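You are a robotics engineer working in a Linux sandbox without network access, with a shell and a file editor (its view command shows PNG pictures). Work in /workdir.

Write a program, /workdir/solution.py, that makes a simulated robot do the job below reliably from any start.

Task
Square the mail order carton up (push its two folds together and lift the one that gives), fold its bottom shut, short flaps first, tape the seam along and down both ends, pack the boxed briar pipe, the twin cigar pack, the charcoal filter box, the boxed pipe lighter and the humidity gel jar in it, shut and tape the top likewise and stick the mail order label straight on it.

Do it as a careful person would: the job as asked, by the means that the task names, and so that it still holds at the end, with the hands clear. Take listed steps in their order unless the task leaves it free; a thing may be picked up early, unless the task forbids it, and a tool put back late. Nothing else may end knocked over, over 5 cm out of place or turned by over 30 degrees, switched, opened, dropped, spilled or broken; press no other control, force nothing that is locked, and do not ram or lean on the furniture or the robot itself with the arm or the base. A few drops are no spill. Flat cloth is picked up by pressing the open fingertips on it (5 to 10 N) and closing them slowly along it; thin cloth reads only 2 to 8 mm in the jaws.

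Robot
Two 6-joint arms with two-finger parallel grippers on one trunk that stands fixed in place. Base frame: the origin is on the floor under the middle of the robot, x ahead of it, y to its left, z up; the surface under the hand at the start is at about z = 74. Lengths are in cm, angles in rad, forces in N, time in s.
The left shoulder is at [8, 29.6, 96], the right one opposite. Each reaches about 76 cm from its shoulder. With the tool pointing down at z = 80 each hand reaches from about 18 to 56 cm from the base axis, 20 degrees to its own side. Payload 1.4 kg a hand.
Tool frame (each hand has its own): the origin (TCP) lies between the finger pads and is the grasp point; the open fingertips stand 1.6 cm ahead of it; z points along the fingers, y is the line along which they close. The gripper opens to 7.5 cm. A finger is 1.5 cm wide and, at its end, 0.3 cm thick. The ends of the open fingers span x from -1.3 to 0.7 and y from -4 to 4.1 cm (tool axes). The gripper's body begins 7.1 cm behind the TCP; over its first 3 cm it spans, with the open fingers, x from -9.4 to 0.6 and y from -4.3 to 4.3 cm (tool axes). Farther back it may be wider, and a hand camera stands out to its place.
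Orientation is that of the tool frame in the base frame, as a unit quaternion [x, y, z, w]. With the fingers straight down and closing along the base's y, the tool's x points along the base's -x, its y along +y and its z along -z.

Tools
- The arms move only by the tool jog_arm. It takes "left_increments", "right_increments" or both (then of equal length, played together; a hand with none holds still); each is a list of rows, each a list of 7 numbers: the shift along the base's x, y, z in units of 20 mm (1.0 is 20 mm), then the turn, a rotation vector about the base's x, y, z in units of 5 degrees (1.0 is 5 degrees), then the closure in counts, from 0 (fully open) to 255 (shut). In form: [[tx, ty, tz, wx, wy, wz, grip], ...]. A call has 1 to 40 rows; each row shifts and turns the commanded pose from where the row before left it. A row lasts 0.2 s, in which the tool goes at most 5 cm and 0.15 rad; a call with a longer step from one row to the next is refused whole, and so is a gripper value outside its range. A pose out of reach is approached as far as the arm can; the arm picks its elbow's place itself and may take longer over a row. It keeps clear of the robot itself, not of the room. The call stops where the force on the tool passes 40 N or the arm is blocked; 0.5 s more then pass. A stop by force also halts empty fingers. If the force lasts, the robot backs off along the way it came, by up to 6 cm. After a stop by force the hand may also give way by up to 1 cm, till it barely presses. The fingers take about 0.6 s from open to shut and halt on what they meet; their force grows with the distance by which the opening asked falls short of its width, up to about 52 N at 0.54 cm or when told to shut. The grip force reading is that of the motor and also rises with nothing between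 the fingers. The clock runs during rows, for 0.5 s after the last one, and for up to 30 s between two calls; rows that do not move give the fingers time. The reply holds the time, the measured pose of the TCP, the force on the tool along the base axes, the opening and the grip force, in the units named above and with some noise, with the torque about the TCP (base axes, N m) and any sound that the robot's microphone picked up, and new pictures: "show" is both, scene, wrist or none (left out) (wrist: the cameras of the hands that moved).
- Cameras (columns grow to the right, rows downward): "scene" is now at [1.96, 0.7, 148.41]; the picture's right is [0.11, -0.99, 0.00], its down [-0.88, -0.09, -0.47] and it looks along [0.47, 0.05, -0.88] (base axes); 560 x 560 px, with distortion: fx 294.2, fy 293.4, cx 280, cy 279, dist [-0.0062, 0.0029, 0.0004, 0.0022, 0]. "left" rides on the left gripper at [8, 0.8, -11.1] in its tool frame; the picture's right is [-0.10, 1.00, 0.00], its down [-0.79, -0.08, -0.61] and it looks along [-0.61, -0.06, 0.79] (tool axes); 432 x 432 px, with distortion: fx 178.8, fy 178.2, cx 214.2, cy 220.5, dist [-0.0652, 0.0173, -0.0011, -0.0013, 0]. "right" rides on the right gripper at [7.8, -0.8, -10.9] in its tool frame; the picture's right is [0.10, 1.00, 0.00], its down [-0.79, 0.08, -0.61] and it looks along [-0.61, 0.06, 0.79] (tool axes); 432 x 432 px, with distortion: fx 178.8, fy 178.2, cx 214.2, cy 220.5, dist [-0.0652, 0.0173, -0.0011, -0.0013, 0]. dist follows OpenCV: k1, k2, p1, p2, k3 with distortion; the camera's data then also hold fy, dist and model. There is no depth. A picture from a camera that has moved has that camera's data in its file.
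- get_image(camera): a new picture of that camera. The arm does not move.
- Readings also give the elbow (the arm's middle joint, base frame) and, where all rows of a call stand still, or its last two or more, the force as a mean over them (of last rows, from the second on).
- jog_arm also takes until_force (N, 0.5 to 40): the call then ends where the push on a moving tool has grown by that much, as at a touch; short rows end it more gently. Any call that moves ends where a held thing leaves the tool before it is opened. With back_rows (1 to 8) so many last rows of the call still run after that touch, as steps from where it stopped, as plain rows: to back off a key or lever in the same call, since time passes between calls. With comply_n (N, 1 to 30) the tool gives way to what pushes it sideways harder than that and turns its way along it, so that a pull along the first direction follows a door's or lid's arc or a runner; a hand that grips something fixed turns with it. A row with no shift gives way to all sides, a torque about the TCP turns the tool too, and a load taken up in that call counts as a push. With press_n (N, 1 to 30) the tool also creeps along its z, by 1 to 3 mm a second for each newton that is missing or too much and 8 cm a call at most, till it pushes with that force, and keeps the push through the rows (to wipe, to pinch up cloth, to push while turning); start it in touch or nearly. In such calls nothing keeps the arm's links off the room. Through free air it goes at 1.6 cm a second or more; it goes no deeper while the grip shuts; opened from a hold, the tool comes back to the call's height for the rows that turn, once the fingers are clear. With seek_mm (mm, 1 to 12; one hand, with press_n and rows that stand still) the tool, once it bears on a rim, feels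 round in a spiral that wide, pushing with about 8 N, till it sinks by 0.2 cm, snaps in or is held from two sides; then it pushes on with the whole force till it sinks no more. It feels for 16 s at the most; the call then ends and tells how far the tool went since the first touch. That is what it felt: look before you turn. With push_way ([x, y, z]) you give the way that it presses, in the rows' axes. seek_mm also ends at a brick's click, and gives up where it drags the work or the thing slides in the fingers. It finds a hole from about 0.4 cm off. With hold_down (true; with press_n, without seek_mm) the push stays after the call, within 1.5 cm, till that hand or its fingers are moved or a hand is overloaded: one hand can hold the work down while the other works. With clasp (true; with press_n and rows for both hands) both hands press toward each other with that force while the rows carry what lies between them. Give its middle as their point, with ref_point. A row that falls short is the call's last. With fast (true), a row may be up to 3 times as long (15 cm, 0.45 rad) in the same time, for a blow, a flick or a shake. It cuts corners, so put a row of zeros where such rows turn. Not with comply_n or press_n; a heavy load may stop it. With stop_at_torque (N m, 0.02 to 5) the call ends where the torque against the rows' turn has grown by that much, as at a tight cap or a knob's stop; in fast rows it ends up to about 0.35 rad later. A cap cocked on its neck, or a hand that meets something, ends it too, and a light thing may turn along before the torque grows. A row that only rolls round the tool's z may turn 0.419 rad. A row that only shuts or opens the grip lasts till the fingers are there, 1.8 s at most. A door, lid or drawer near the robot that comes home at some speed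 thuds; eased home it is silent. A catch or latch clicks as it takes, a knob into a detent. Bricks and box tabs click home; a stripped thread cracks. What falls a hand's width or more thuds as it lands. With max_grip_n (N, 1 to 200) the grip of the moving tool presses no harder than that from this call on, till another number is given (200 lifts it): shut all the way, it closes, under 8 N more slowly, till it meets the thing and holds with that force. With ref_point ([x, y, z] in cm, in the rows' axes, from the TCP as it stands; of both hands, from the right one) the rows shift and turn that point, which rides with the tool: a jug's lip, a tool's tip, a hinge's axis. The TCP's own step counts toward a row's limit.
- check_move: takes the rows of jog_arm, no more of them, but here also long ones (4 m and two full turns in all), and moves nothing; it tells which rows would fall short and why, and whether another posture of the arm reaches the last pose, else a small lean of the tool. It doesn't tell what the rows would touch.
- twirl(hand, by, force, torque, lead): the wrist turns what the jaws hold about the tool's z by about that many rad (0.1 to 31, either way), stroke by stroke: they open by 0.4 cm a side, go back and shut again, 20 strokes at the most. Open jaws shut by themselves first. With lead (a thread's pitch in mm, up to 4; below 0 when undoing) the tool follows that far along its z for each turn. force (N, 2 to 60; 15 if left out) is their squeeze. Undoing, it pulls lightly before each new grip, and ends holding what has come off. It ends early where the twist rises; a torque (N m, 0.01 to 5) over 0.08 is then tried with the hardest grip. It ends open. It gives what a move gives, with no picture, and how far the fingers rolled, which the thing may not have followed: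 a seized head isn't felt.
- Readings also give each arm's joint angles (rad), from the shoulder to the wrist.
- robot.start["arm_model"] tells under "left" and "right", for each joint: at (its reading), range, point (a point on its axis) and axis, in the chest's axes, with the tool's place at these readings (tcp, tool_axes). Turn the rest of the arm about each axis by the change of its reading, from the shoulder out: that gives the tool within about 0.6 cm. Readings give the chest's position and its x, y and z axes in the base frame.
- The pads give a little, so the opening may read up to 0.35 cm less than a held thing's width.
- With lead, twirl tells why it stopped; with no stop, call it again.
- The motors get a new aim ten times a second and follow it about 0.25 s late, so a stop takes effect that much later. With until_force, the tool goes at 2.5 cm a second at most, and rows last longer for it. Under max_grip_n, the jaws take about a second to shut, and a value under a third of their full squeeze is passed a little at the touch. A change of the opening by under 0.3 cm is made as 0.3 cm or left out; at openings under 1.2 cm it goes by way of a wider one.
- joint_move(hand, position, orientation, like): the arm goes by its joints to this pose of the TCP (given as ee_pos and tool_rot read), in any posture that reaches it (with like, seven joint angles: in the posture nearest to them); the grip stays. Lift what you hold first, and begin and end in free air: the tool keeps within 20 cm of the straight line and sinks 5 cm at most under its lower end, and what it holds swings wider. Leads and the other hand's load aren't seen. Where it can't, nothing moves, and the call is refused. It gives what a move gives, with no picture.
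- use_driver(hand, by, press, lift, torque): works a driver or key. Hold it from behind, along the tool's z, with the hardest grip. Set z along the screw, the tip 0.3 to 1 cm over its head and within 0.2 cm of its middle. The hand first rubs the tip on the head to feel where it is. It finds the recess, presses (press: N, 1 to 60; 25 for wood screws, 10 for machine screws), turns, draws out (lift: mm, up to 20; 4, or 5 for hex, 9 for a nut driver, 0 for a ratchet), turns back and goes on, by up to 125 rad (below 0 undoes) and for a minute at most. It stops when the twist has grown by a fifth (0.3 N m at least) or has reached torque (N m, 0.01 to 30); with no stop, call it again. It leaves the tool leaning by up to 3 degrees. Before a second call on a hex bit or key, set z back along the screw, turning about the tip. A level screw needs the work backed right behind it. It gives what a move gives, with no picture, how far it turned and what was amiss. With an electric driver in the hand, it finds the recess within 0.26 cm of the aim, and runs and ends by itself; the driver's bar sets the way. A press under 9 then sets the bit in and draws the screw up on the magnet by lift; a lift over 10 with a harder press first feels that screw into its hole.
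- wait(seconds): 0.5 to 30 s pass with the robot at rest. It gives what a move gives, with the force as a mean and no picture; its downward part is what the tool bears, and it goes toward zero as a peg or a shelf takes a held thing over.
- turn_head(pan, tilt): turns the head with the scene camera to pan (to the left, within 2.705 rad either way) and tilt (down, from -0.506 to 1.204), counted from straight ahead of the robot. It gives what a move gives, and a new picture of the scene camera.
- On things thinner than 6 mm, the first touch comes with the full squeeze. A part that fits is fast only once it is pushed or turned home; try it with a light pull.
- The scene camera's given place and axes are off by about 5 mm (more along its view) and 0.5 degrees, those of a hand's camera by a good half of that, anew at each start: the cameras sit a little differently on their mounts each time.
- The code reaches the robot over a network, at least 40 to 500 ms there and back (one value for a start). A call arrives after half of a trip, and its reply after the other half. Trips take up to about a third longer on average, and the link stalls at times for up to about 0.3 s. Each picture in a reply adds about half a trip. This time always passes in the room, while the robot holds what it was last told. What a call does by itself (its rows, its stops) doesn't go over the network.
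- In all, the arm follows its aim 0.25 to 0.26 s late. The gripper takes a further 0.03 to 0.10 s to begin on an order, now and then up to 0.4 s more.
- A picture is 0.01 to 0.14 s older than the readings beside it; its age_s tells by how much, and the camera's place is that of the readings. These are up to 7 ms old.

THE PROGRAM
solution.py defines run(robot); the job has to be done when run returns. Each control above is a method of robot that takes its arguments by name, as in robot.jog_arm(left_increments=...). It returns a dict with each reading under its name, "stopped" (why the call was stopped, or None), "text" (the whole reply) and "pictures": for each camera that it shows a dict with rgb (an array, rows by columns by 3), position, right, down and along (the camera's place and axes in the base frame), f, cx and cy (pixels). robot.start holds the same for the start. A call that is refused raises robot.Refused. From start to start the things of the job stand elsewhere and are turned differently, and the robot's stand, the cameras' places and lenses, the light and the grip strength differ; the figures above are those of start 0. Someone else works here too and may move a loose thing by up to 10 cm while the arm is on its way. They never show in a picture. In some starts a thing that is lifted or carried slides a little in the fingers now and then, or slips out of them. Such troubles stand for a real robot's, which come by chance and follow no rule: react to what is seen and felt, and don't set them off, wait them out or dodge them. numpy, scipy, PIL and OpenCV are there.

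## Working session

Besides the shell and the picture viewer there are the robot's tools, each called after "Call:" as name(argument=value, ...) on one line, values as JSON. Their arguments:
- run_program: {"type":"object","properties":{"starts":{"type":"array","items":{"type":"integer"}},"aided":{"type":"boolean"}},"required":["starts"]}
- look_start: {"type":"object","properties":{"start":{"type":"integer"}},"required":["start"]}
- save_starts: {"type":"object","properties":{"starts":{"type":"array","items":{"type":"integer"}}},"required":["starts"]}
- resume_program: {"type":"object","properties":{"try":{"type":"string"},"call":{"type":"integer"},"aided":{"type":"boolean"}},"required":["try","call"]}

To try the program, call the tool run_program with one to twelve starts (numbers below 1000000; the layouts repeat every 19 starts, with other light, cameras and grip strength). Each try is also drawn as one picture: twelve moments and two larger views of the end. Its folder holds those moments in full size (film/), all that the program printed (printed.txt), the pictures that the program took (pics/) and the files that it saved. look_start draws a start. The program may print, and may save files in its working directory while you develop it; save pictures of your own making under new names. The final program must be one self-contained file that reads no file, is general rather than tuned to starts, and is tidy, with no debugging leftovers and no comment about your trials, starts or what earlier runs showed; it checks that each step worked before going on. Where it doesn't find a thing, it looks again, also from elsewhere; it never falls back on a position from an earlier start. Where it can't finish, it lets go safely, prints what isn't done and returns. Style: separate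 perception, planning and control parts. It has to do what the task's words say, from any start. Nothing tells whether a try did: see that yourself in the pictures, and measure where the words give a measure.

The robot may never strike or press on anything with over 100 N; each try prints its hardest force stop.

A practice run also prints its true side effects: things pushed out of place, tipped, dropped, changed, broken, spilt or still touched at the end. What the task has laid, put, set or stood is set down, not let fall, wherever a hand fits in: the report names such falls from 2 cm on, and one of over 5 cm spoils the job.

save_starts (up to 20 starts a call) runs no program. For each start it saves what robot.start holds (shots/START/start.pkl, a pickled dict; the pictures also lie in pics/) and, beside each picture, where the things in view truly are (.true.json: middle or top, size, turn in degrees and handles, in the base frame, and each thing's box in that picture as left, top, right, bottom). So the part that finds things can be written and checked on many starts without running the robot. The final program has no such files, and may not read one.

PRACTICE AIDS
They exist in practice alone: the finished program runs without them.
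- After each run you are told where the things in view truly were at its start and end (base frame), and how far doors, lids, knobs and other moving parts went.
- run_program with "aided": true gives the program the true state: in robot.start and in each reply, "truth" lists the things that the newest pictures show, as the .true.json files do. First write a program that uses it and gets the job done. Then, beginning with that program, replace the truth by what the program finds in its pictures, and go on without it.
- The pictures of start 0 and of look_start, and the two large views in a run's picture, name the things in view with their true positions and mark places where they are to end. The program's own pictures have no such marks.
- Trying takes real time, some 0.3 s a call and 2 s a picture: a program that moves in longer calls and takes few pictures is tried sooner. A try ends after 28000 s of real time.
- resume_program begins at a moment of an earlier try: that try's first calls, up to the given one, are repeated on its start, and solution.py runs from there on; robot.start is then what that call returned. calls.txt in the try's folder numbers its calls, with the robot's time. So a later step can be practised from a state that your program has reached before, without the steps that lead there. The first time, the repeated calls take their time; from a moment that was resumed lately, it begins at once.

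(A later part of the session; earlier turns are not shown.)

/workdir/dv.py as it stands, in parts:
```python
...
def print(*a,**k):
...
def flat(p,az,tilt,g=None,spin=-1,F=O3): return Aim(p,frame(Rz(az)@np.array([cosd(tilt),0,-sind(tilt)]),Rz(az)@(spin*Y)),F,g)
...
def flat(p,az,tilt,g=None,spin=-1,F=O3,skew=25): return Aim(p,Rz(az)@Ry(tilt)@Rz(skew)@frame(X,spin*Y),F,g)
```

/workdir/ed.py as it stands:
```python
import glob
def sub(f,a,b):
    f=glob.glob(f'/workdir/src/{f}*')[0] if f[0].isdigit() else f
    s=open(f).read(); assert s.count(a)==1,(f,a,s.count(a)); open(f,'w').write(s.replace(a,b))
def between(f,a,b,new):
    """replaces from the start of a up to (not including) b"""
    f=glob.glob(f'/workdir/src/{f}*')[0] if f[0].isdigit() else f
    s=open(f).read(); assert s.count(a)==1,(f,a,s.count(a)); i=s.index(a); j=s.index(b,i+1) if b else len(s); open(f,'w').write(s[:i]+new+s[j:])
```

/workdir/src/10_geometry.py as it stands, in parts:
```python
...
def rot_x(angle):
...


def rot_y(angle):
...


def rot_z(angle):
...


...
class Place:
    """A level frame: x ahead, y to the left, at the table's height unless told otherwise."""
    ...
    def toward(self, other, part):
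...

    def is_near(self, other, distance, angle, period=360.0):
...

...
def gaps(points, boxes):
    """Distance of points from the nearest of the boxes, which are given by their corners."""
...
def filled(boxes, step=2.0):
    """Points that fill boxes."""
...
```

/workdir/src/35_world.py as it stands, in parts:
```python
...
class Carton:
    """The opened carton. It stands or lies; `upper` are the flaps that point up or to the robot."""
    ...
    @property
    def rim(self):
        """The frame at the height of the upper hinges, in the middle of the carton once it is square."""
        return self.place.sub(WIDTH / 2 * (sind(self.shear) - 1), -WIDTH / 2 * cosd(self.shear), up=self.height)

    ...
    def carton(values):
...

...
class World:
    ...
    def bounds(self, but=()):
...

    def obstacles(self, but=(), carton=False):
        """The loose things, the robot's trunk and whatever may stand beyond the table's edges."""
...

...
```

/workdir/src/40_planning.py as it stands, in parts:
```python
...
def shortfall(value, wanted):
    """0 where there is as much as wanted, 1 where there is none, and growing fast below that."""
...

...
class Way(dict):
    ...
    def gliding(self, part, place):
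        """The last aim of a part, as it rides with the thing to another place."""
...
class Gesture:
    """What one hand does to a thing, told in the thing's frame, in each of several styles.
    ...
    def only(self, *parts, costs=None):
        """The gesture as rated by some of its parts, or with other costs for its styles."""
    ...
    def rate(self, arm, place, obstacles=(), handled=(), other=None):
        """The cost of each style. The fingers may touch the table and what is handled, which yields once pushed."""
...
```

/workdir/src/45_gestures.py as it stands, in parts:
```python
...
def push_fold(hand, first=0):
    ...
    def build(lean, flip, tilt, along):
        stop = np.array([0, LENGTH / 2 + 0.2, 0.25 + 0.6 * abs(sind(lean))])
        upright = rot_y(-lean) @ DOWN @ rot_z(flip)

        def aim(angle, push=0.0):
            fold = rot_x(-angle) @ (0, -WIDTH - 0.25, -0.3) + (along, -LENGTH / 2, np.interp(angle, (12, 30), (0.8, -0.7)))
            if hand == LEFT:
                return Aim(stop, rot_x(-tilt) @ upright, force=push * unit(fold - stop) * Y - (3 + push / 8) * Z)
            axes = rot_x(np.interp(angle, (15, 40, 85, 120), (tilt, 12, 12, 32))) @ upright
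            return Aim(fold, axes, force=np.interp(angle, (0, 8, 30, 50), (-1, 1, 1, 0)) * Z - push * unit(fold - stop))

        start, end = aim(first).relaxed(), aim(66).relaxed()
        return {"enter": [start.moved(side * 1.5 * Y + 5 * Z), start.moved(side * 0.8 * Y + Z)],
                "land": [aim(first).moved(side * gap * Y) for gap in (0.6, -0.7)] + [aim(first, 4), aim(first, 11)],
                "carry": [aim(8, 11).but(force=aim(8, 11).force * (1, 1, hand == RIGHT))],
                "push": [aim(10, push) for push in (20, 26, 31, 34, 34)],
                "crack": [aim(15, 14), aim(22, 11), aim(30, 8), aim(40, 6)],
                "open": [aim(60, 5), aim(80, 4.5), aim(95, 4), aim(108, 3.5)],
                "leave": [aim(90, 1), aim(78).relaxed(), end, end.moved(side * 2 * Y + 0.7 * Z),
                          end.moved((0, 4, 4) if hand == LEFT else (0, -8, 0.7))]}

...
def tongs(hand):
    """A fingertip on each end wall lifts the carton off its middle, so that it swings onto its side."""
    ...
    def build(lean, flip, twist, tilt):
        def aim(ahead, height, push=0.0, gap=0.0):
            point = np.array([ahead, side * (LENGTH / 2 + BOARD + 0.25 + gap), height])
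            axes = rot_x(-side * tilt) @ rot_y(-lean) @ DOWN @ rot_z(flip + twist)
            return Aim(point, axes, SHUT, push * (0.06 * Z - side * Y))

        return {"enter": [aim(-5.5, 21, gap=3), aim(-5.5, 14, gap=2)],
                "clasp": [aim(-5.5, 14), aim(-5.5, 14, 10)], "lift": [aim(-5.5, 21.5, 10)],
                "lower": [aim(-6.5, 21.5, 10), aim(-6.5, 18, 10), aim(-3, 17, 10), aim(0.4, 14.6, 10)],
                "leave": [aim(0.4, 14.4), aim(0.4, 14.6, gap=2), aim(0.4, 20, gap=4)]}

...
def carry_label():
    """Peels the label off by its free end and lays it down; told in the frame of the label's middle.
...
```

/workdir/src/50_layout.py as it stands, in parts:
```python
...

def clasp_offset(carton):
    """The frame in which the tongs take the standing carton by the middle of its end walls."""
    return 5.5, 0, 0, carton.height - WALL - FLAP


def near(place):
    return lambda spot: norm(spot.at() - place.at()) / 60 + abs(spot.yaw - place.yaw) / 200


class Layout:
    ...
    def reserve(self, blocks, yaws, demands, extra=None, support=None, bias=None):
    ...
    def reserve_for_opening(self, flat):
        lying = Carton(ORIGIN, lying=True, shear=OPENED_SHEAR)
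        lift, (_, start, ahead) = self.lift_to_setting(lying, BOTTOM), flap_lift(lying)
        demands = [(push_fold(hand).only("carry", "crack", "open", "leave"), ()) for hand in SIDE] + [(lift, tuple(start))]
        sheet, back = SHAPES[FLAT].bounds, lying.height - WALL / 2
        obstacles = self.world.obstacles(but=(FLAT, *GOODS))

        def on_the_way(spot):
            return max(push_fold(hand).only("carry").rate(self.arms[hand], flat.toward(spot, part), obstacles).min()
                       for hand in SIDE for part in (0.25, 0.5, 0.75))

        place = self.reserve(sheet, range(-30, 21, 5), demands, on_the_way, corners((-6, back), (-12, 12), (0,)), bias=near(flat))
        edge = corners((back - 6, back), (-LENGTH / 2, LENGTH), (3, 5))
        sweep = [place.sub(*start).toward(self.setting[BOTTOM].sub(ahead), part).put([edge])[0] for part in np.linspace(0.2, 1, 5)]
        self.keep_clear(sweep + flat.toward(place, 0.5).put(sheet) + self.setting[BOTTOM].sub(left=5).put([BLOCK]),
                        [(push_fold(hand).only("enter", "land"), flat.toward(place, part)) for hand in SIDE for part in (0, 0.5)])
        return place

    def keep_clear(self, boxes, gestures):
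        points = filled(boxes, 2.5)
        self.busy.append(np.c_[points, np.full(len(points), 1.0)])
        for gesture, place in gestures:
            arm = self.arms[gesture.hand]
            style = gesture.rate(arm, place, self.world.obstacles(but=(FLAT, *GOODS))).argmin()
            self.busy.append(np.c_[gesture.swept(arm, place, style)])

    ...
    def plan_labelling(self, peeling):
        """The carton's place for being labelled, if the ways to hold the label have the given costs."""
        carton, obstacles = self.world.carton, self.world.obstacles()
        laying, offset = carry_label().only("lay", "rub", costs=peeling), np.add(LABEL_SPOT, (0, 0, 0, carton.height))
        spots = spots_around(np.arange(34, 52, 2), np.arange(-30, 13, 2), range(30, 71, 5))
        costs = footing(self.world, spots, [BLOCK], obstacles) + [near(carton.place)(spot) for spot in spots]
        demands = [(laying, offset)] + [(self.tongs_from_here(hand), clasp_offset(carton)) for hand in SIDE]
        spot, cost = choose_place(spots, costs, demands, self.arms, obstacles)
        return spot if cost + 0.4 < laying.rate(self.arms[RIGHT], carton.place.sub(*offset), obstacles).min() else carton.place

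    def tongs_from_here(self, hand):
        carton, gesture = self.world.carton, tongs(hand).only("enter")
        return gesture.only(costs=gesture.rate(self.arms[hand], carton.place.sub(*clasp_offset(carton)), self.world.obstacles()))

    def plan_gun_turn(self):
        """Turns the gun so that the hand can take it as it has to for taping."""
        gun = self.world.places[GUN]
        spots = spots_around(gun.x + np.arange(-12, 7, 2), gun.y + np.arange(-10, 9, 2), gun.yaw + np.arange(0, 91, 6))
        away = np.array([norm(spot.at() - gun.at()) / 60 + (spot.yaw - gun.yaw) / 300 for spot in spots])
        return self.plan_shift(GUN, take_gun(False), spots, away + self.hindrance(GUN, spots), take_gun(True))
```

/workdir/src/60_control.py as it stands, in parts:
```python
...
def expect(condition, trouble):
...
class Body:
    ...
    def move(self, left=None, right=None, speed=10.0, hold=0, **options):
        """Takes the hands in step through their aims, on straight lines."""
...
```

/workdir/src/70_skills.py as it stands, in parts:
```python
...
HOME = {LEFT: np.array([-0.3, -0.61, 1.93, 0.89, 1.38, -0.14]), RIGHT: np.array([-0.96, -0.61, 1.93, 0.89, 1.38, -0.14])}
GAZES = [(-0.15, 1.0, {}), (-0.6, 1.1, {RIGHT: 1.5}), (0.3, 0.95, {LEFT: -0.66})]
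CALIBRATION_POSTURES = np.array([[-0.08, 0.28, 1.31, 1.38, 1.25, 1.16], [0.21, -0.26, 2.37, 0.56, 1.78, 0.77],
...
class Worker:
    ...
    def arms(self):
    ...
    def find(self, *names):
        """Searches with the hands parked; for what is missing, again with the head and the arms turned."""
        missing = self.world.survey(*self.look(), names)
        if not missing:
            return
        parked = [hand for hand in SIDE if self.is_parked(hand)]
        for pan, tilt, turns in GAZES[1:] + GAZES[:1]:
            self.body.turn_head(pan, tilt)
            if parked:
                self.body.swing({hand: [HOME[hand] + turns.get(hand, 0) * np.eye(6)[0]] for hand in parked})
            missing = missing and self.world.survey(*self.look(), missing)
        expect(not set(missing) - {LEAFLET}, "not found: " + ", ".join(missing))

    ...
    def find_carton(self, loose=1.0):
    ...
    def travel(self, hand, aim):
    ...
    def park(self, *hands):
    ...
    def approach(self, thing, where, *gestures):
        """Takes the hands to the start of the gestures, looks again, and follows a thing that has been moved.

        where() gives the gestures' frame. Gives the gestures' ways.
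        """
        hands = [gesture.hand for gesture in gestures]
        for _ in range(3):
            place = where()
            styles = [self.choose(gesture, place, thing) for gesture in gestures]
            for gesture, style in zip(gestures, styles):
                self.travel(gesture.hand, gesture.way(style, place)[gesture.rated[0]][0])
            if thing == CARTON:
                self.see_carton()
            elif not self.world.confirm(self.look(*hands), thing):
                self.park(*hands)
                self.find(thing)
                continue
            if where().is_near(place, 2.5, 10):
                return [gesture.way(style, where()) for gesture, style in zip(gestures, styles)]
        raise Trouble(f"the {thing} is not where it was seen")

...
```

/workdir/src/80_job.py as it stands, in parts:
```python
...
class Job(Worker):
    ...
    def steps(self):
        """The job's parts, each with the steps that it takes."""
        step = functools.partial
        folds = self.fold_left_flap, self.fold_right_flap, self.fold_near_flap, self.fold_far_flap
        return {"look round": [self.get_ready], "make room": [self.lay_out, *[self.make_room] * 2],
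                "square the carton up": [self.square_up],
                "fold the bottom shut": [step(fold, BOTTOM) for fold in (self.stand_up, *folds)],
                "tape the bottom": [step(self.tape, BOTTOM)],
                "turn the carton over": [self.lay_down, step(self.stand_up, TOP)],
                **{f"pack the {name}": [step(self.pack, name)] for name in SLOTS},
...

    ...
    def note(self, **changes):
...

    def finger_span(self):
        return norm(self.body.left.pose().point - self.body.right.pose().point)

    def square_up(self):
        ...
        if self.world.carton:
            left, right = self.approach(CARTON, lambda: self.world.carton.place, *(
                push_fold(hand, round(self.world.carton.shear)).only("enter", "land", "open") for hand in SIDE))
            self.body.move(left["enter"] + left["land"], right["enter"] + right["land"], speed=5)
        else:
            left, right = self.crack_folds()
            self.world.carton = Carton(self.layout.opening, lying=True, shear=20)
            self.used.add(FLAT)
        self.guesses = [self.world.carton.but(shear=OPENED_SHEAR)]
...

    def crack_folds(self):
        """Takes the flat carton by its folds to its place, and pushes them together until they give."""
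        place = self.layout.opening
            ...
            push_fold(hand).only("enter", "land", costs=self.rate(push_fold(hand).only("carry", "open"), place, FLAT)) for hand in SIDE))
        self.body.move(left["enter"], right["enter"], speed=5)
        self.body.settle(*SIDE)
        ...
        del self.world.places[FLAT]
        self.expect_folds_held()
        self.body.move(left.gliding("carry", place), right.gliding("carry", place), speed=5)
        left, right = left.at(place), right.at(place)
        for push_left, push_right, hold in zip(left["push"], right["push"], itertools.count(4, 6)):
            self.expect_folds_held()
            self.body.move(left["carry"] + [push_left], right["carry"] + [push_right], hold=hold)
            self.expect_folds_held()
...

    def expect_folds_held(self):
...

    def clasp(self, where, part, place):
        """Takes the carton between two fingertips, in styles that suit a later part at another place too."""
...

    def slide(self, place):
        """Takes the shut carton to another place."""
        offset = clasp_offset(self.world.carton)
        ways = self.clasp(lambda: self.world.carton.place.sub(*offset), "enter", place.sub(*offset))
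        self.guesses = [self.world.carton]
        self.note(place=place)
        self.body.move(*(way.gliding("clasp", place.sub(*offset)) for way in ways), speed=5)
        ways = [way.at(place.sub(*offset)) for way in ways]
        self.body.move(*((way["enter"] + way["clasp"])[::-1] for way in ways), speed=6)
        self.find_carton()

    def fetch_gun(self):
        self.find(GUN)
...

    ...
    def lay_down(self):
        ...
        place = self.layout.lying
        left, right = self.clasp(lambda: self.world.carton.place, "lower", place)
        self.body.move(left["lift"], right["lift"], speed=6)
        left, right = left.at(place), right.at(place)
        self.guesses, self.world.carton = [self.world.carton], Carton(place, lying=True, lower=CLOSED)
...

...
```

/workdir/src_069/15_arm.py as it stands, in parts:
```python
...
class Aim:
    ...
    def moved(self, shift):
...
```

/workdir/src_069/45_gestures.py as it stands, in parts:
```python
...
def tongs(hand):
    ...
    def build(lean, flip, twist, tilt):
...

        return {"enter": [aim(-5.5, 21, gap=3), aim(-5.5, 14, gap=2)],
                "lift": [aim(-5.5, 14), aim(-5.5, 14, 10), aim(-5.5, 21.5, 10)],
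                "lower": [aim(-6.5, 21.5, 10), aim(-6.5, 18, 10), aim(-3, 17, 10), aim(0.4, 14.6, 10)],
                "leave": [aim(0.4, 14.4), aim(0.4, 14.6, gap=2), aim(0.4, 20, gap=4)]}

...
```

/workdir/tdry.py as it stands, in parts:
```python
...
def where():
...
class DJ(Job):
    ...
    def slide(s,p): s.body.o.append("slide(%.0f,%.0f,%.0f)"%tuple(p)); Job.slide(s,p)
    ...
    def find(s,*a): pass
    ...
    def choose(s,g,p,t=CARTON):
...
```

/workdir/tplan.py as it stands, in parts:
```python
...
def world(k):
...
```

View /workdir/v/a.png

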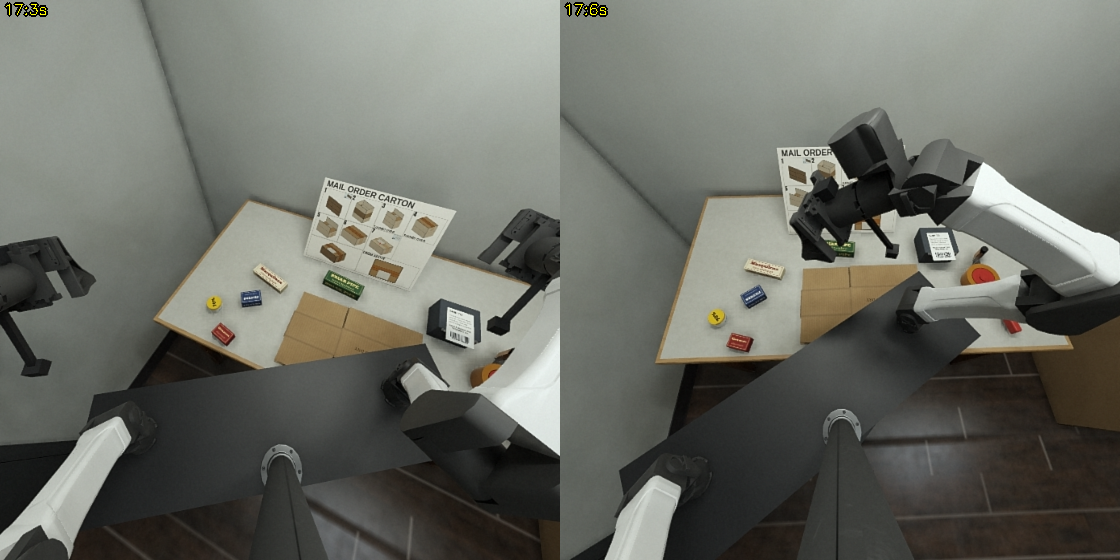

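```bash
cd /workdir && cat > e.py <<'EOF'
from ed import *
sub('70','(-0.6, 1.1, {RIGHT: 1.5}), (0.3, 0.95, {LEFT: -0.66})]','(-0.8, 1.1, {RIGHT: (1.5, 0.8, -0.8)}), (0.3, 0.95, {LEFT: (-0.66, 0, 0)})]')
sub('70','[HOME[hand] + turns.get(hand, 0) * np.eye(6)[0]]','[HOME[hand] + np.r_[turns.get(hand, ZERO), ZERO]]')
EOF
python3 e.py; cat src/30_calibration.py | sed -n 1,76p
```

```text
# ======================================================================================
# Perception: calibration of the cameras and arms
# ======================================================================================

HEAD_DOUBT = (0.5, 0.5, 0.9, 0.5, 0.5, 0.5)
JOINT_DOUBT, SHIFT_DOUBT, MOUNT_DOUBT = (0.2, 0.25, 0.25, 2.5, 2.5, 2.5), (0.1,) * 3, (0.25, 0.25, 0.4, 0.28, 0.28, 0.28)
ARM_DOUBT = JOINT_DOUBT + SHIFT_DOUBT + MOUNT_DOUBT


def corrected(view, errors):
    """The view with its camera shifted and turned, both in the camera's own axes."""
    return view.seen_from(view.position + view.axes @ errors[:3], view.axes @ from_rotvec(np.radians(errors[3:])))


@functools.lru_cache(maxsize=None)
def middle_postures(hand):
    arm = Arm(hand)
    joints, _ = arm.posture(arm.shoulder + rot_z(np.array([-30, 0, 30])) @ (36, 0, -11), np.array([DOWN] * 3))
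    return joints, arm.chain(joints)[0].mean(0)


def calibrated_arm(hand, errors):
    """The readings are right on average in the middle of the arm's range; the wrist is off."""
    offsets = np.radians(errors[:6] + 0.31 * errors[4] * np.eye(6)[0])
    joints, middle = middle_postures(hand)
    return Arm(hand, offsets, middle - Arm(hand).chain(joints + offsets)[0].mean(0) + errors[6:9])


@dataclass
class Sight:
    """A picture of a hand's camera, with the joint readings that go with it."""
    hand: str
    view: View
    joints: np.ndarray

    def corrected(self, errors):
        arm = calibrated_arm(self.hand, errors)
        read_tcp, read_axes, _, _ = Arm(self.hand).chain(self.joints)
        tcp, axes, _, _ = arm.chain(self.joints + arm.offsets)
        change = axes @ read_axes.T
        view = self.view.seen_from(tcp + change @ (self.view.position - read_tcp), change @ self.view.axes)
        return corrected(view, errors[9:])


def calibrate(scene, sights, places):
    """Finds the errors that make all cameras agree about where the things lie.

    Gives the errors by camera, or None if the views could not be matched.
    """
    def shown(view):
        return [name for name in places if name == FLAT or view.visible(view.project(places[name].at()[None])).all()]

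    def terms(view, names, spots):
        return [term for name in names for term in outline_terms(view, name, spots[name])]

    def hand_terms(hand, errors, spots):
        return [term for sight in sights if sight.hand == hand
                for term in terms(sight.corrected(errors), shown(sight.view), spots)]

    def all_terms(values):
        spots = {name: Place(*spot) for name, spot in zip(places, values[36:].reshape(-1, 3))}
        return (terms(corrected(scene, values[:6]), places, spots) + hand_terms(LEFT, values[6:21], spots)
                + hand_terms(RIGHT, values[21:36], spots))

    loose = JOINT_DOUBT + (0.7,) * 3
    rough = [fit_outlines(lambda values: hand_terms(hand, np.r_[values, np.zeros(6)], places),
                          np.zeros(9), loose, (30, 22, 15, 10, 7, 5)) for hand in SIDE]
    spots = np.ravel([[*place] for place in places.values()])
    guess = np.r_[np.zeros(6), rough[0].values, np.zeros(6), rough[1].values, np.zeros(6), spots]
    fit = fit_outlines(all_terms, guess, HEAD_DOUBT + ARM_DOUBT * 2 + (3, 3, 5) * len(places), (5, 4, 3, 2),
                       prior=np.r_[np.zeros(36), spots])
    if min(part.support for part in rough) < 0.15 or fit.support < 0.45:
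        return None
    return {"scene": fit.values[:6], LEFT: fit.values[6:21], RIGHT: fit.values[21:36]}
```

Call:
run_program(starts=[17], aided=true)

```text
start 17: the program ran to its end; ended at 166 s after 76 calls; force stops 0; side effects: none; picture: runs/071_start17/film.png
truly, at the start (base frame, cm): boxed briar pipe middle [43.2, -30.4, 75.9], turned -130.0 degrees; mail order carton inside top [21.7, -16.9, 82.8], turned -122.0 degrees; twin cigar pack middle [50.5, -4.4, 75.3], turned -139.0 degrees; charcoal filter box middle [42.5, 3.3, 75.7], turned 90.0 degrees; boxed pipe lighter middle [31.0, 13.5, 75.4], turned -137.0 degrees; humidity gel jar middle [41.9, 16.0, 75.9], turned 11.0 degrees; mail order label middle [20.4, -59.2, 81.5], turned -122.0 degrees; mail order carton back top flap middle [24.3, -38.6, 75.2], turned to 0.0 degrees (shut 90.0, open 0.0); mail order carton back wall middle [16.4, -33.6, 75.2], turned to 178.0 degrees (shut 90.0, open 0.0); mail order carton front top flap middle [33.4, -24.2, 74.2], turned to 0.0 degrees (shut 90.0, open 0.0); mail order carton left top flap middle [35.2, -20.6, 74.9], turned to 0.0 degrees (shut 90.0, open 0.0); mail order carton left wall middle [27.6, -15.8, 74.9], turned to 2.0 degrees (shut 90.0, open 0.0); mail order carton back bottom flap middle [8.5, -28.6, 75.2], turned to 0.0 degrees (shut 90.0, open 0.0); mail order carton front bottom flap middle [17.5, -14.2, 74.2], turned to 0.0 degrees (shut 90.0, open 0.0); label feeder middle [22.6, -60.6, 77.7], turned -122.0 degrees; mail order carton left bottom flap middle [20.0, -11.0, 74.9], turned to 0.0 degrees (shut 90.0, open 0.0)
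truly, at the end (base frame, cm): mail order carton middle [36.7, -16.1, 74.2], turned -126.0 degrees; boxed briar pipe middle [45.5, -31.3, 75.9], turned -126.0 degrees; mail order carton inside top [33.0, -13.4, 82.8], turned -126.0 degrees; twin cigar pack middle [55.6, -0.7, 75.3], turned -125.0 degrees; charcoal filter box middle [43.3, 4.3, 75.7], turned 94.0 degrees; boxed pipe lighter middle [31.0, 13.5, 75.4], turned -137.0 degrees; humidity gel jar middle [41.9, 16.0, 75.9], turned 11.0 degrees; mail order label middle [20.4, -59.2, 81.5], turned -122.0 degrees; label feeder middle [22.6, -60.6, 77.7], turned -122.0 degrees; mail order carton back top flap middle [34.3, -35.3, 75.2], turned to -0.0 degrees (shut 90.0, open 0.0); mail order carton back wall middle [26.7, -29.8, 75.2], turned to 178.0 degrees (shut 90.0, open 0.0); red tape gun middle [0.1, -63.0, 76.9], turned -22.0 degrees; mail order carton back bottom flap middle [19.1, -24.3, 75.2], turned to 0.0 degrees (shut 90.0, open 0.0); carton leaflet middle [57.0, -42.1, 87.3], turned -122.0 degrees
truly, parts that move: mail order carton back top flap turns from 90 (shut) to 0 (open) degrees: 0 at the start, 0 to 0 on the way, -0 at the end; mail order carton back wall turns from 90 (shut) to 0 (open) degrees: 178 at the start, 178 to 178 on the way, 178 at the end; mail order carton front top flap turns from 90 (shut) to 0 (open) degrees: 0 at the start, 0 to 0 on the way, 0 at the end; mail order carton left top flap turns from 90 (shut) to 0 (open) degrees: 0 at the start, 0 to 0.4 on the way, 0.3 at the end; mail order carton left wall turns from 90 (shut) to 0 (open) degrees: 2 at the start, 2 to 2 on the way, 2 at the end; mail order carton back bottom flap turns from 90 (shut) to 0 (open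) degrees: 0 at the start, 0 to 0 on the way, 0 at the end; mail order carton front bottom flap turns from 90 (shut) to 0 (open) degrees: 0 at the start, 0 to 0 on the way, 0 at the end; mail order carton left bottom flap turns from 90 (shut) to 0 (open) degrees: 0 at the start, 0 to 0 on the way, 0 at the end
```

```bash
cd /workdir && cut -c1-200 runs/071_start17/out.txt | grep -v find48 | tail -40
```

```text
3   SURVEY missing ['tape gun']
25   SURVEY missing ['tape gun']
33   SURVEY missing ['tape gun']
40   plan approach124 r 0.0 0
41 go88 R(0.0,0.0,-0.0)  
43   CONFIRM flat carton 1 (25.4,-19.1,-32.3) 
44  R(-0.1,-0.1,0.1)  
45  R(3.7,1.1,0.6)  
47  R(-0.0,0.0,-0.2)  
48 go88 R(0.0,0.1,0.2)  
49 PRINT right 7.5 12 0 (2, 5, 0) [4.3 7.3 0. ] -0.6
49   plan approach124 r 0.0 0
50 go88 R(0.2,0.2,0.2)w0.00  
52   CONFIRM flat carton 1 (32.9,-15.0,-32.9) 
53  R(-0.1,-0.1,0.1)  
54  R(2.5,0.7,0.1)  
56  R(-0.2,0.1,-0.3)  
57 go88 R(0.1,0.3,0.2)  
58 PRINT right 0.0 8 0 (2, 3, 0) [3.3 4.9 0. ] -3.0
58   plan approach124 r 0.0 0
59 go88 R(0.2,0.3,-0.0)w7.49  
61   CONFIRM flat carton 1 (38.3,-12.4,-35.8) 
62  R(-0.1,-0.1,0.0)  
63  R(-0.9,0.2,0.0)  
65  R(-0.3,0.3,-0.3)  
66 go88 R(0.0,0.2,0.1)  
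67 PRINT right 7.5 18 0 (0, 0, 15) [ 0.2 -0.2  0. ] -0.1
67   plan approach124 l 0.0 0
68 go88 L(0.1,-0.2,0.2)w0.00  
70   CONFIRM flat carton 1 (38.2,-12.8,-35.5) 
71  L(0.2,-0.1,0.8)  
72  L(0.3,-0.8,0.9)  
74  L(0.2,0.0,-0.5)  
75 go88 L(0.1,-0.2,0.1)  
76 PRINT left 0.0 6 25 (0, -4, 0) [ 0.7 -3.4  0. ] -0.4
76 END ok
```

```bash
cd /workdir && cat > e.py <<'EOF'
from ed import *
sub('45','''@functools.lru_cache(maxsize=None)
def push_fold(''','''@functools.lru_cache(maxsize=None)
def drag_flat(hand):
    """Shut fingertips press on the flat carton, which then slides with them."""
    def build(ahead, aside, tilt, yaw):
        aim = Aim(np.array([ahead, SIDE[hand] * aside - WIDTH / 2, 0.8]), rot_z(yaw) @ rot_y(-tilt) @ DOWN)
        return {"enter": [aim.moved(5 * Z), aim.moved(0.7 * Z)], "press": [aim.but(force=-8 * Z)]}

    return Gesture(hand, build, ahead=(0, 8, -8), aside=(15, 10, 18, 1), tilt=(0, 20), yaw=(0, 40, -40, 80, -80))


@functools.lru_cache(maxsize=None)
def push_fold(''')
sub('45','"carry": [aim(8, 11).but','"brace": [aim(8, 11).but')
sub('50','push_fold(hand).only("carry", "crack", "open", "leave")','push_fold(hand).only("enter", "brace", "crack", "open", "leave")')
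between('50','        def on_the_way(spot):','        place = self.reserve(sheet','''        def on_the_way(spot):
            stations = [flat.toward(spot, part) for part in np.linspace(0, 1, 7)]
            costs = [np.max([drag_flat(hand).rate(self.arms[hand], station, obstacles) for station in stations[::3]], 0) for hand in SIDE]
            return np.min(costs, 1).sum() + 2 * shortfall(min(gaps(*station.put([filled(sheet, 1.5)]), near_by).min() for station in stations[1:]), 1.0)

''')
sub('50','''        obstacles = self.world.obstacles(but=(FLAT, *GOODS))

        def on_the_way''','''        obstacles, near_by = self.world.obstacles(but=(FLAT, *GOODS)), self.world.bounds(but=(FLAT, *GOODS))

        def on_the_way''')
sub('50','''        self.keep_clear(sweep + flat.toward(place, 0.5).put(sheet) + self.setting[BOTTOM].sub(left=5).put([BLOCK]),
                        [(push_fold(hand).only("enter", "land"), flat.toward(place, part)) for hand in SIDE for part in (0, 0.5)])
''','''        self.keep_clear(sweep + flat.toward(place, 0.5).put(sheet) + self.setting[BOTTOM].sub(left=5).put([BLOCK]))
''')
sub('50','def keep_clear(self, boxes, gestures):','def keep_clear(self, boxes, gestures=()):')
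sub('80','"square the carton up": [self.square_up],','"square the carton up": [self.bring_to_opening, self.square_up],')
sub('80','''    def finger_span(self):''','''    def bring_to_opening(self):
        place = self.layout.opening
        if not self.world.places[FLAT].is_near(place, 2, 5):
            ways = self.approach(FLAT, lambda: self.world.places[FLAT], *(
                drag_flat(hand).only(costs=self.rate(drag_flat(hand), place, FLAT)) for hand in SIDE))
            self.body.move(*(way["enter"] + way.gliding("press", place) for way in ways), speed=5)
            self.body.move(*(way.at(place)["enter"][::-1] for way in ways), speed=6)
            self.world.places[FLAT] = place
            self.park(*SIDE)
            self.find(FLAT)
            expect(self.world.places[FLAT].is_near(place, 3, 8), "the flat carton is not in its place")

    def finger_span(self):''')
sub('80','''            left, right = self.crack_folds()
            self.world.carton = Carton(self.layout.opening, lying=True, shear=20)
''','''            self.bring_to_opening()
            left, right = self.crack_folds()
            self.world.carton = Carton(left.place, lying=True, shear=20)
''')
between('80','        """Takes the flat carton by its folds','        self.body.move(left["enter"], right["enter"], speed=5)','''        """Pushes the folds together, harder each time, until the right one gives and rises."""
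        left, right = self.approach(FLAT, lambda: self.world.places[FLAT], *(
            push_fold(hand).only("enter", "land", "brace", "open") for hand in SIDE))
''')
between('80','''        self.expect_folds_held()
        self.body.move(left.gliding("carry"''','        for push_left','')
sub('80','left["carry"] + [push_left], right["carry"] + [push_right]','left["brace"] + [push_left], right["brace"] + [push_right]')
sub('80','''        if not self.world.places[FLAT].is_near(place, 2, 5):''','''        if not self.world.places[FLAT].is_near(place, 2.5, 6):''')
sub('80','is_near(place, 3, 8), "the flat','is_near(place, 2.5, 6), "the flat')
EOF
python3 e.py; OMP_NUM_THREADS=1 timeout 570 python3 tdry.py '[17,6,11,12]' 1.2 2>&1 | cut -c1-700
```

```text
6 53s (46,8,-5) (40,-10,0) (40,-16,5) (44,-12,58) (50,-2,30) (40,4,-5) (42,-12,15) (48,-8,61) lL gL fL rake rake pL draw_near85r=4.4 rake cR stage73r=1.5 cL fL tR pack364l=1.4 [38, 30, 0] tR
17 63s (48,-4,-30) (34,-12,5) (34,-12,15) (42,-8,58) (38,-6,30) (34,0,-5) (34,-24,0) (48,-4,61) lL gL fL cL pR pL roll_tape298:obs0.2 slide(36,-28,55) clasp259r=6.2 clasp261:obs-1.4 slide272:obs-1.2 peel_labe386r=6.8 [12, 45, 180] stick_lab396r=4.8
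11 46s (46,10,-5) (34,-10,5) (34,-10,15) (42,-10,58) (40,-4,30) (34,2,15) (38,-12,15) (46,-8,55) pL fL tR [38, 30, 0] tR
12 43s (46,0,-10) (34,-10,5) (34,-10,15) (42,-10,58) (42,-6,30) (34,0,20) (40,-12,15) (42,-16,40) fL cL pL lL roll_tape298:obs-0.4 roll_tape298:obs0.0 peel_labe386r=1.3 [12, 38, 0]
```

```bash
cd /workdir && cat > e.py <<'EOF'
from ed import *
between('45','def drag_flat','@functools','''def drag(hand, flat):
    """Shut fingertips press on the flat carton, or on the top of the shut one, which then slides with them."""
    def build(ahead, aside, tilt, yaw):
        point = np.array([ahead, SIDE[hand] * aside - flat * WIDTH / 2, 0.8 if flat else 0.4])
        aim = Aim(point, rot_x(-10 * SIDE[hand]) @ rot_z(yaw) @ rot_y(-tilt) @ DOWN)
        return {"enter": [aim.moved(4 * Z), aim.moved(0.7 * Z)], "press": [aim.but(force=-8 * Z)]}

    spots = {"ahead": (0, 8, -8), "aside": (15, 18, 11 if hand == LEFT else 4)} if flat else {"ahead": (0, 4, -4), "aside": (9, 6)}
    return Gesture(hand, build, **spots, tilt=(0, 20), yaw=(0, -40, 40, -80, 80))


''')
sub('50','drag_flat(hand).rate','drag(hand, True).rate')
between('50','def clasp_offset','def near(','')
between('50','    def tongs_from_here','    def plan_gun_turn','')
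sub('50','[(self.tongs_from_here(hand), clasp_offset(carton)) for hand in SIDE]','''[(drag(hand, False).only(costs=drag(hand, False).rate(self.arms[hand], carton.rim)),
                                         (0, 0, 0, carton.height)) for hand in SIDE]''')
sub('50','range(30, 71, 5))','range(30, 96, 5))')
sub('45','''                "clasp": [aim(-5.5, 14), aim(-5.5, 14, 10)], "lift": [aim(-5.5, 21.5, 10)],
''','''                "lift": [aim(-5.5, 14), aim(-5.5, 14, 10), aim(-5.5, 21.5, 10)],
''')
between('80','    def clasp(','    def fetch_gun','''    def slide(self, place):
        """Takes the shut carton to another place."""
        self.guesses = [self.world.carton.but(place=place)]
        self.drag_to(CARTON, self.rim, self.guesses[0].rim)
        self.guesses = [self.world.carton]
        self.note(place=place)
        self.find_carton()

''')
sub('80','''        self.guesses = [self.world.carton.but(place=place)]
        self.drag_to(CARTON, self.rim, self.guesses[0].rim)
''','''        self.drag_to(CARTON, self.rim, self.world.carton.but(place=place).rim)
''')
between('80','''            ways = self.approach(FLAT''','''            self.world.places[FLAT] = place
            self.park''','''            self.drag_to(FLAT, lambda: self.world.places[FLAT], place)
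''')
sub('80','''        left, right = self.clasp(lambda: self.world.carton.place, "lower", place)
        self.body.move(left["lift"], right["lift"], speed=6)
''','''        left, right = self.approach(CARTON, lambda: self.world.carton.place, *(
            tongs(hand).only("enter", costs=tongs(hand).only("lower").rate(self.arms[hand], place)) for hand in SIDE))
        self.body.move(left["enter"] + left["lift"], right["enter"] + right["lift"], speed=6)
''')
sub('70','''    def rim(self):''','''    def drag_to(self, thing, where, place):
        gestures = [drag(hand, thing == FLAT) for hand in SIDE]
        ways = self.approach(thing, where, *(gesture.only(costs=gesture.rate(self.arms[gesture.hand], place)) for gesture in gestures))
        self.body.move(*(way["enter"] + way.gliding("press", place) + way.at(place)["enter"][::-1] for way in ways), speed=5)

    def rim(self):''')
sub('70','''            place = where()
            styles = [self.choose(gesture, place, thing) for gesture in gestures]
            for gesture, style in zip(gestures, styles):
                self.travel(gesture.hand, gesture.way(style, place)[gesture.rated[0]][0])
''','''            place, styles = where(), []
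            for gesture in gestures:
                styles.append(self.choose(gesture, place, thing))
                self.travel(gesture.hand, gesture.way(styles[-1], place)[gesture.rated[0]][0])
''')
EOF
python3 e.py; cat > t1.py <<'EOF'
from twhy import *
w=world(17); f=w.places[FEEDER]; g=carry_label(); A=arms[RIGHT]
for n in (FLAT,*GOODS): w.places.pop(n)
pc=g.only('enter','peel').rate(A,f.sub(up=7.5),w.obstacles((FEEDER,)),f.put(SHAPES[FEEDER].bounds))
print([(round(float(pc[i]),1),*g.styles[i].values()) for i in np.argsort(pc)[:8]])
for yaw in(50,60,70,80,90,100):
  print(yaw,end=' ')
  for x in(34,40,46):
    o=''
    for y in range(4,-27,-3):
        c=Carton(Place(x,y,yaw),upper=CLOSED,lower=CLOSED); v=g.only('lay','rub',costs=pc).rate(A,c.rim.sub(*LABEL_SPOT),w.obstacles(),c.solids).min()
        o+='%4.1f'%min(v,9.9)
    print(o,end=' |')
  print()
EOF
python3 t1.py
```

```text
[(0.3, 12, 38, 180), (0.4, 12, 45, 180), (0.8, 25, 45, 180), (1.0, 25, 38, 180), (1.4, 25, 30, 180), (1.6, 0, 45, 180), (2.9, 38, 45, 180), (3.0, 38, 38, 180)]
50  9.9 9.9 9.9 9.9 9.9 9.9 9.9 9.9 9.9 9.9 9.9 | 9.9 9.9 9.9 9.9 9.9 9.9 9.9 9.9 9.9 9.9 9.9 | 9.9 9.9 9.9 9.9 9.9 9.9 9.9 9.9 9.9 9.9 9.2 |
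60  9.9 9.9 9.9 9.9 9.9 9.9 9.9 9.9 9.9 9.9 9.9 | 9.9 9.9 9.9 9.9 9.9 9.9 9.9 9.9 9.9 7.2 5.2 | 9.9 9.9 9.9 9.9 9.9 9.9 9.9 9.9 8.3 6.3 4.6 |
70  9.9 9.9 9.9 9.9 9.9 9.9 9.9 9.9 8.6 8.5 9.1 | 9.9 9.9 9.9 9.9 9.9 9.9 9.1 6.8 4.9 3.4 3.5 | 9.9 9.9 9.9 9.9 9.9 8.8 7.1 5.4 4.0 2.9 2.1 |
80  9.9 9.9 9.9 9.9 9.9 9.3 7.1 6.4 8.5 6.8 8.3 | 9.9 9.9 9.9 9.4 7.7 6.0 4.5 3.2 2.9 3.4 4.1 | 9.9 9.8 8.4 7.0 5.7 4.4 3.3 2.5 1.9 1.8 1.9 |
90  9.9 9.9 9.0 7.4 5.8 4.3 6.1 5.3 7.5 8.2 6.3 | 8.4 7.2 6.0 4.8 3.7 2.7 2.2 2.8 3.4 3.9 3.7 | 6.1 5.2 4.2 3.4 2.6 2.1 1.7 1.7 1.8 1.8 1.8 |
100  6.5 5.4 4.4 3.4 2.7 4.0 5.5 6.8 6.1 5.4 4.5 | 4.2 3.5 2.8 2.2 1.8 2.1 2.5 2.9 3.1 3.1 2.8 | 3.6 2.4 2.0 1.7 1.6 1.6 1.6 1.7 1.7 1.7 1.7 |
```

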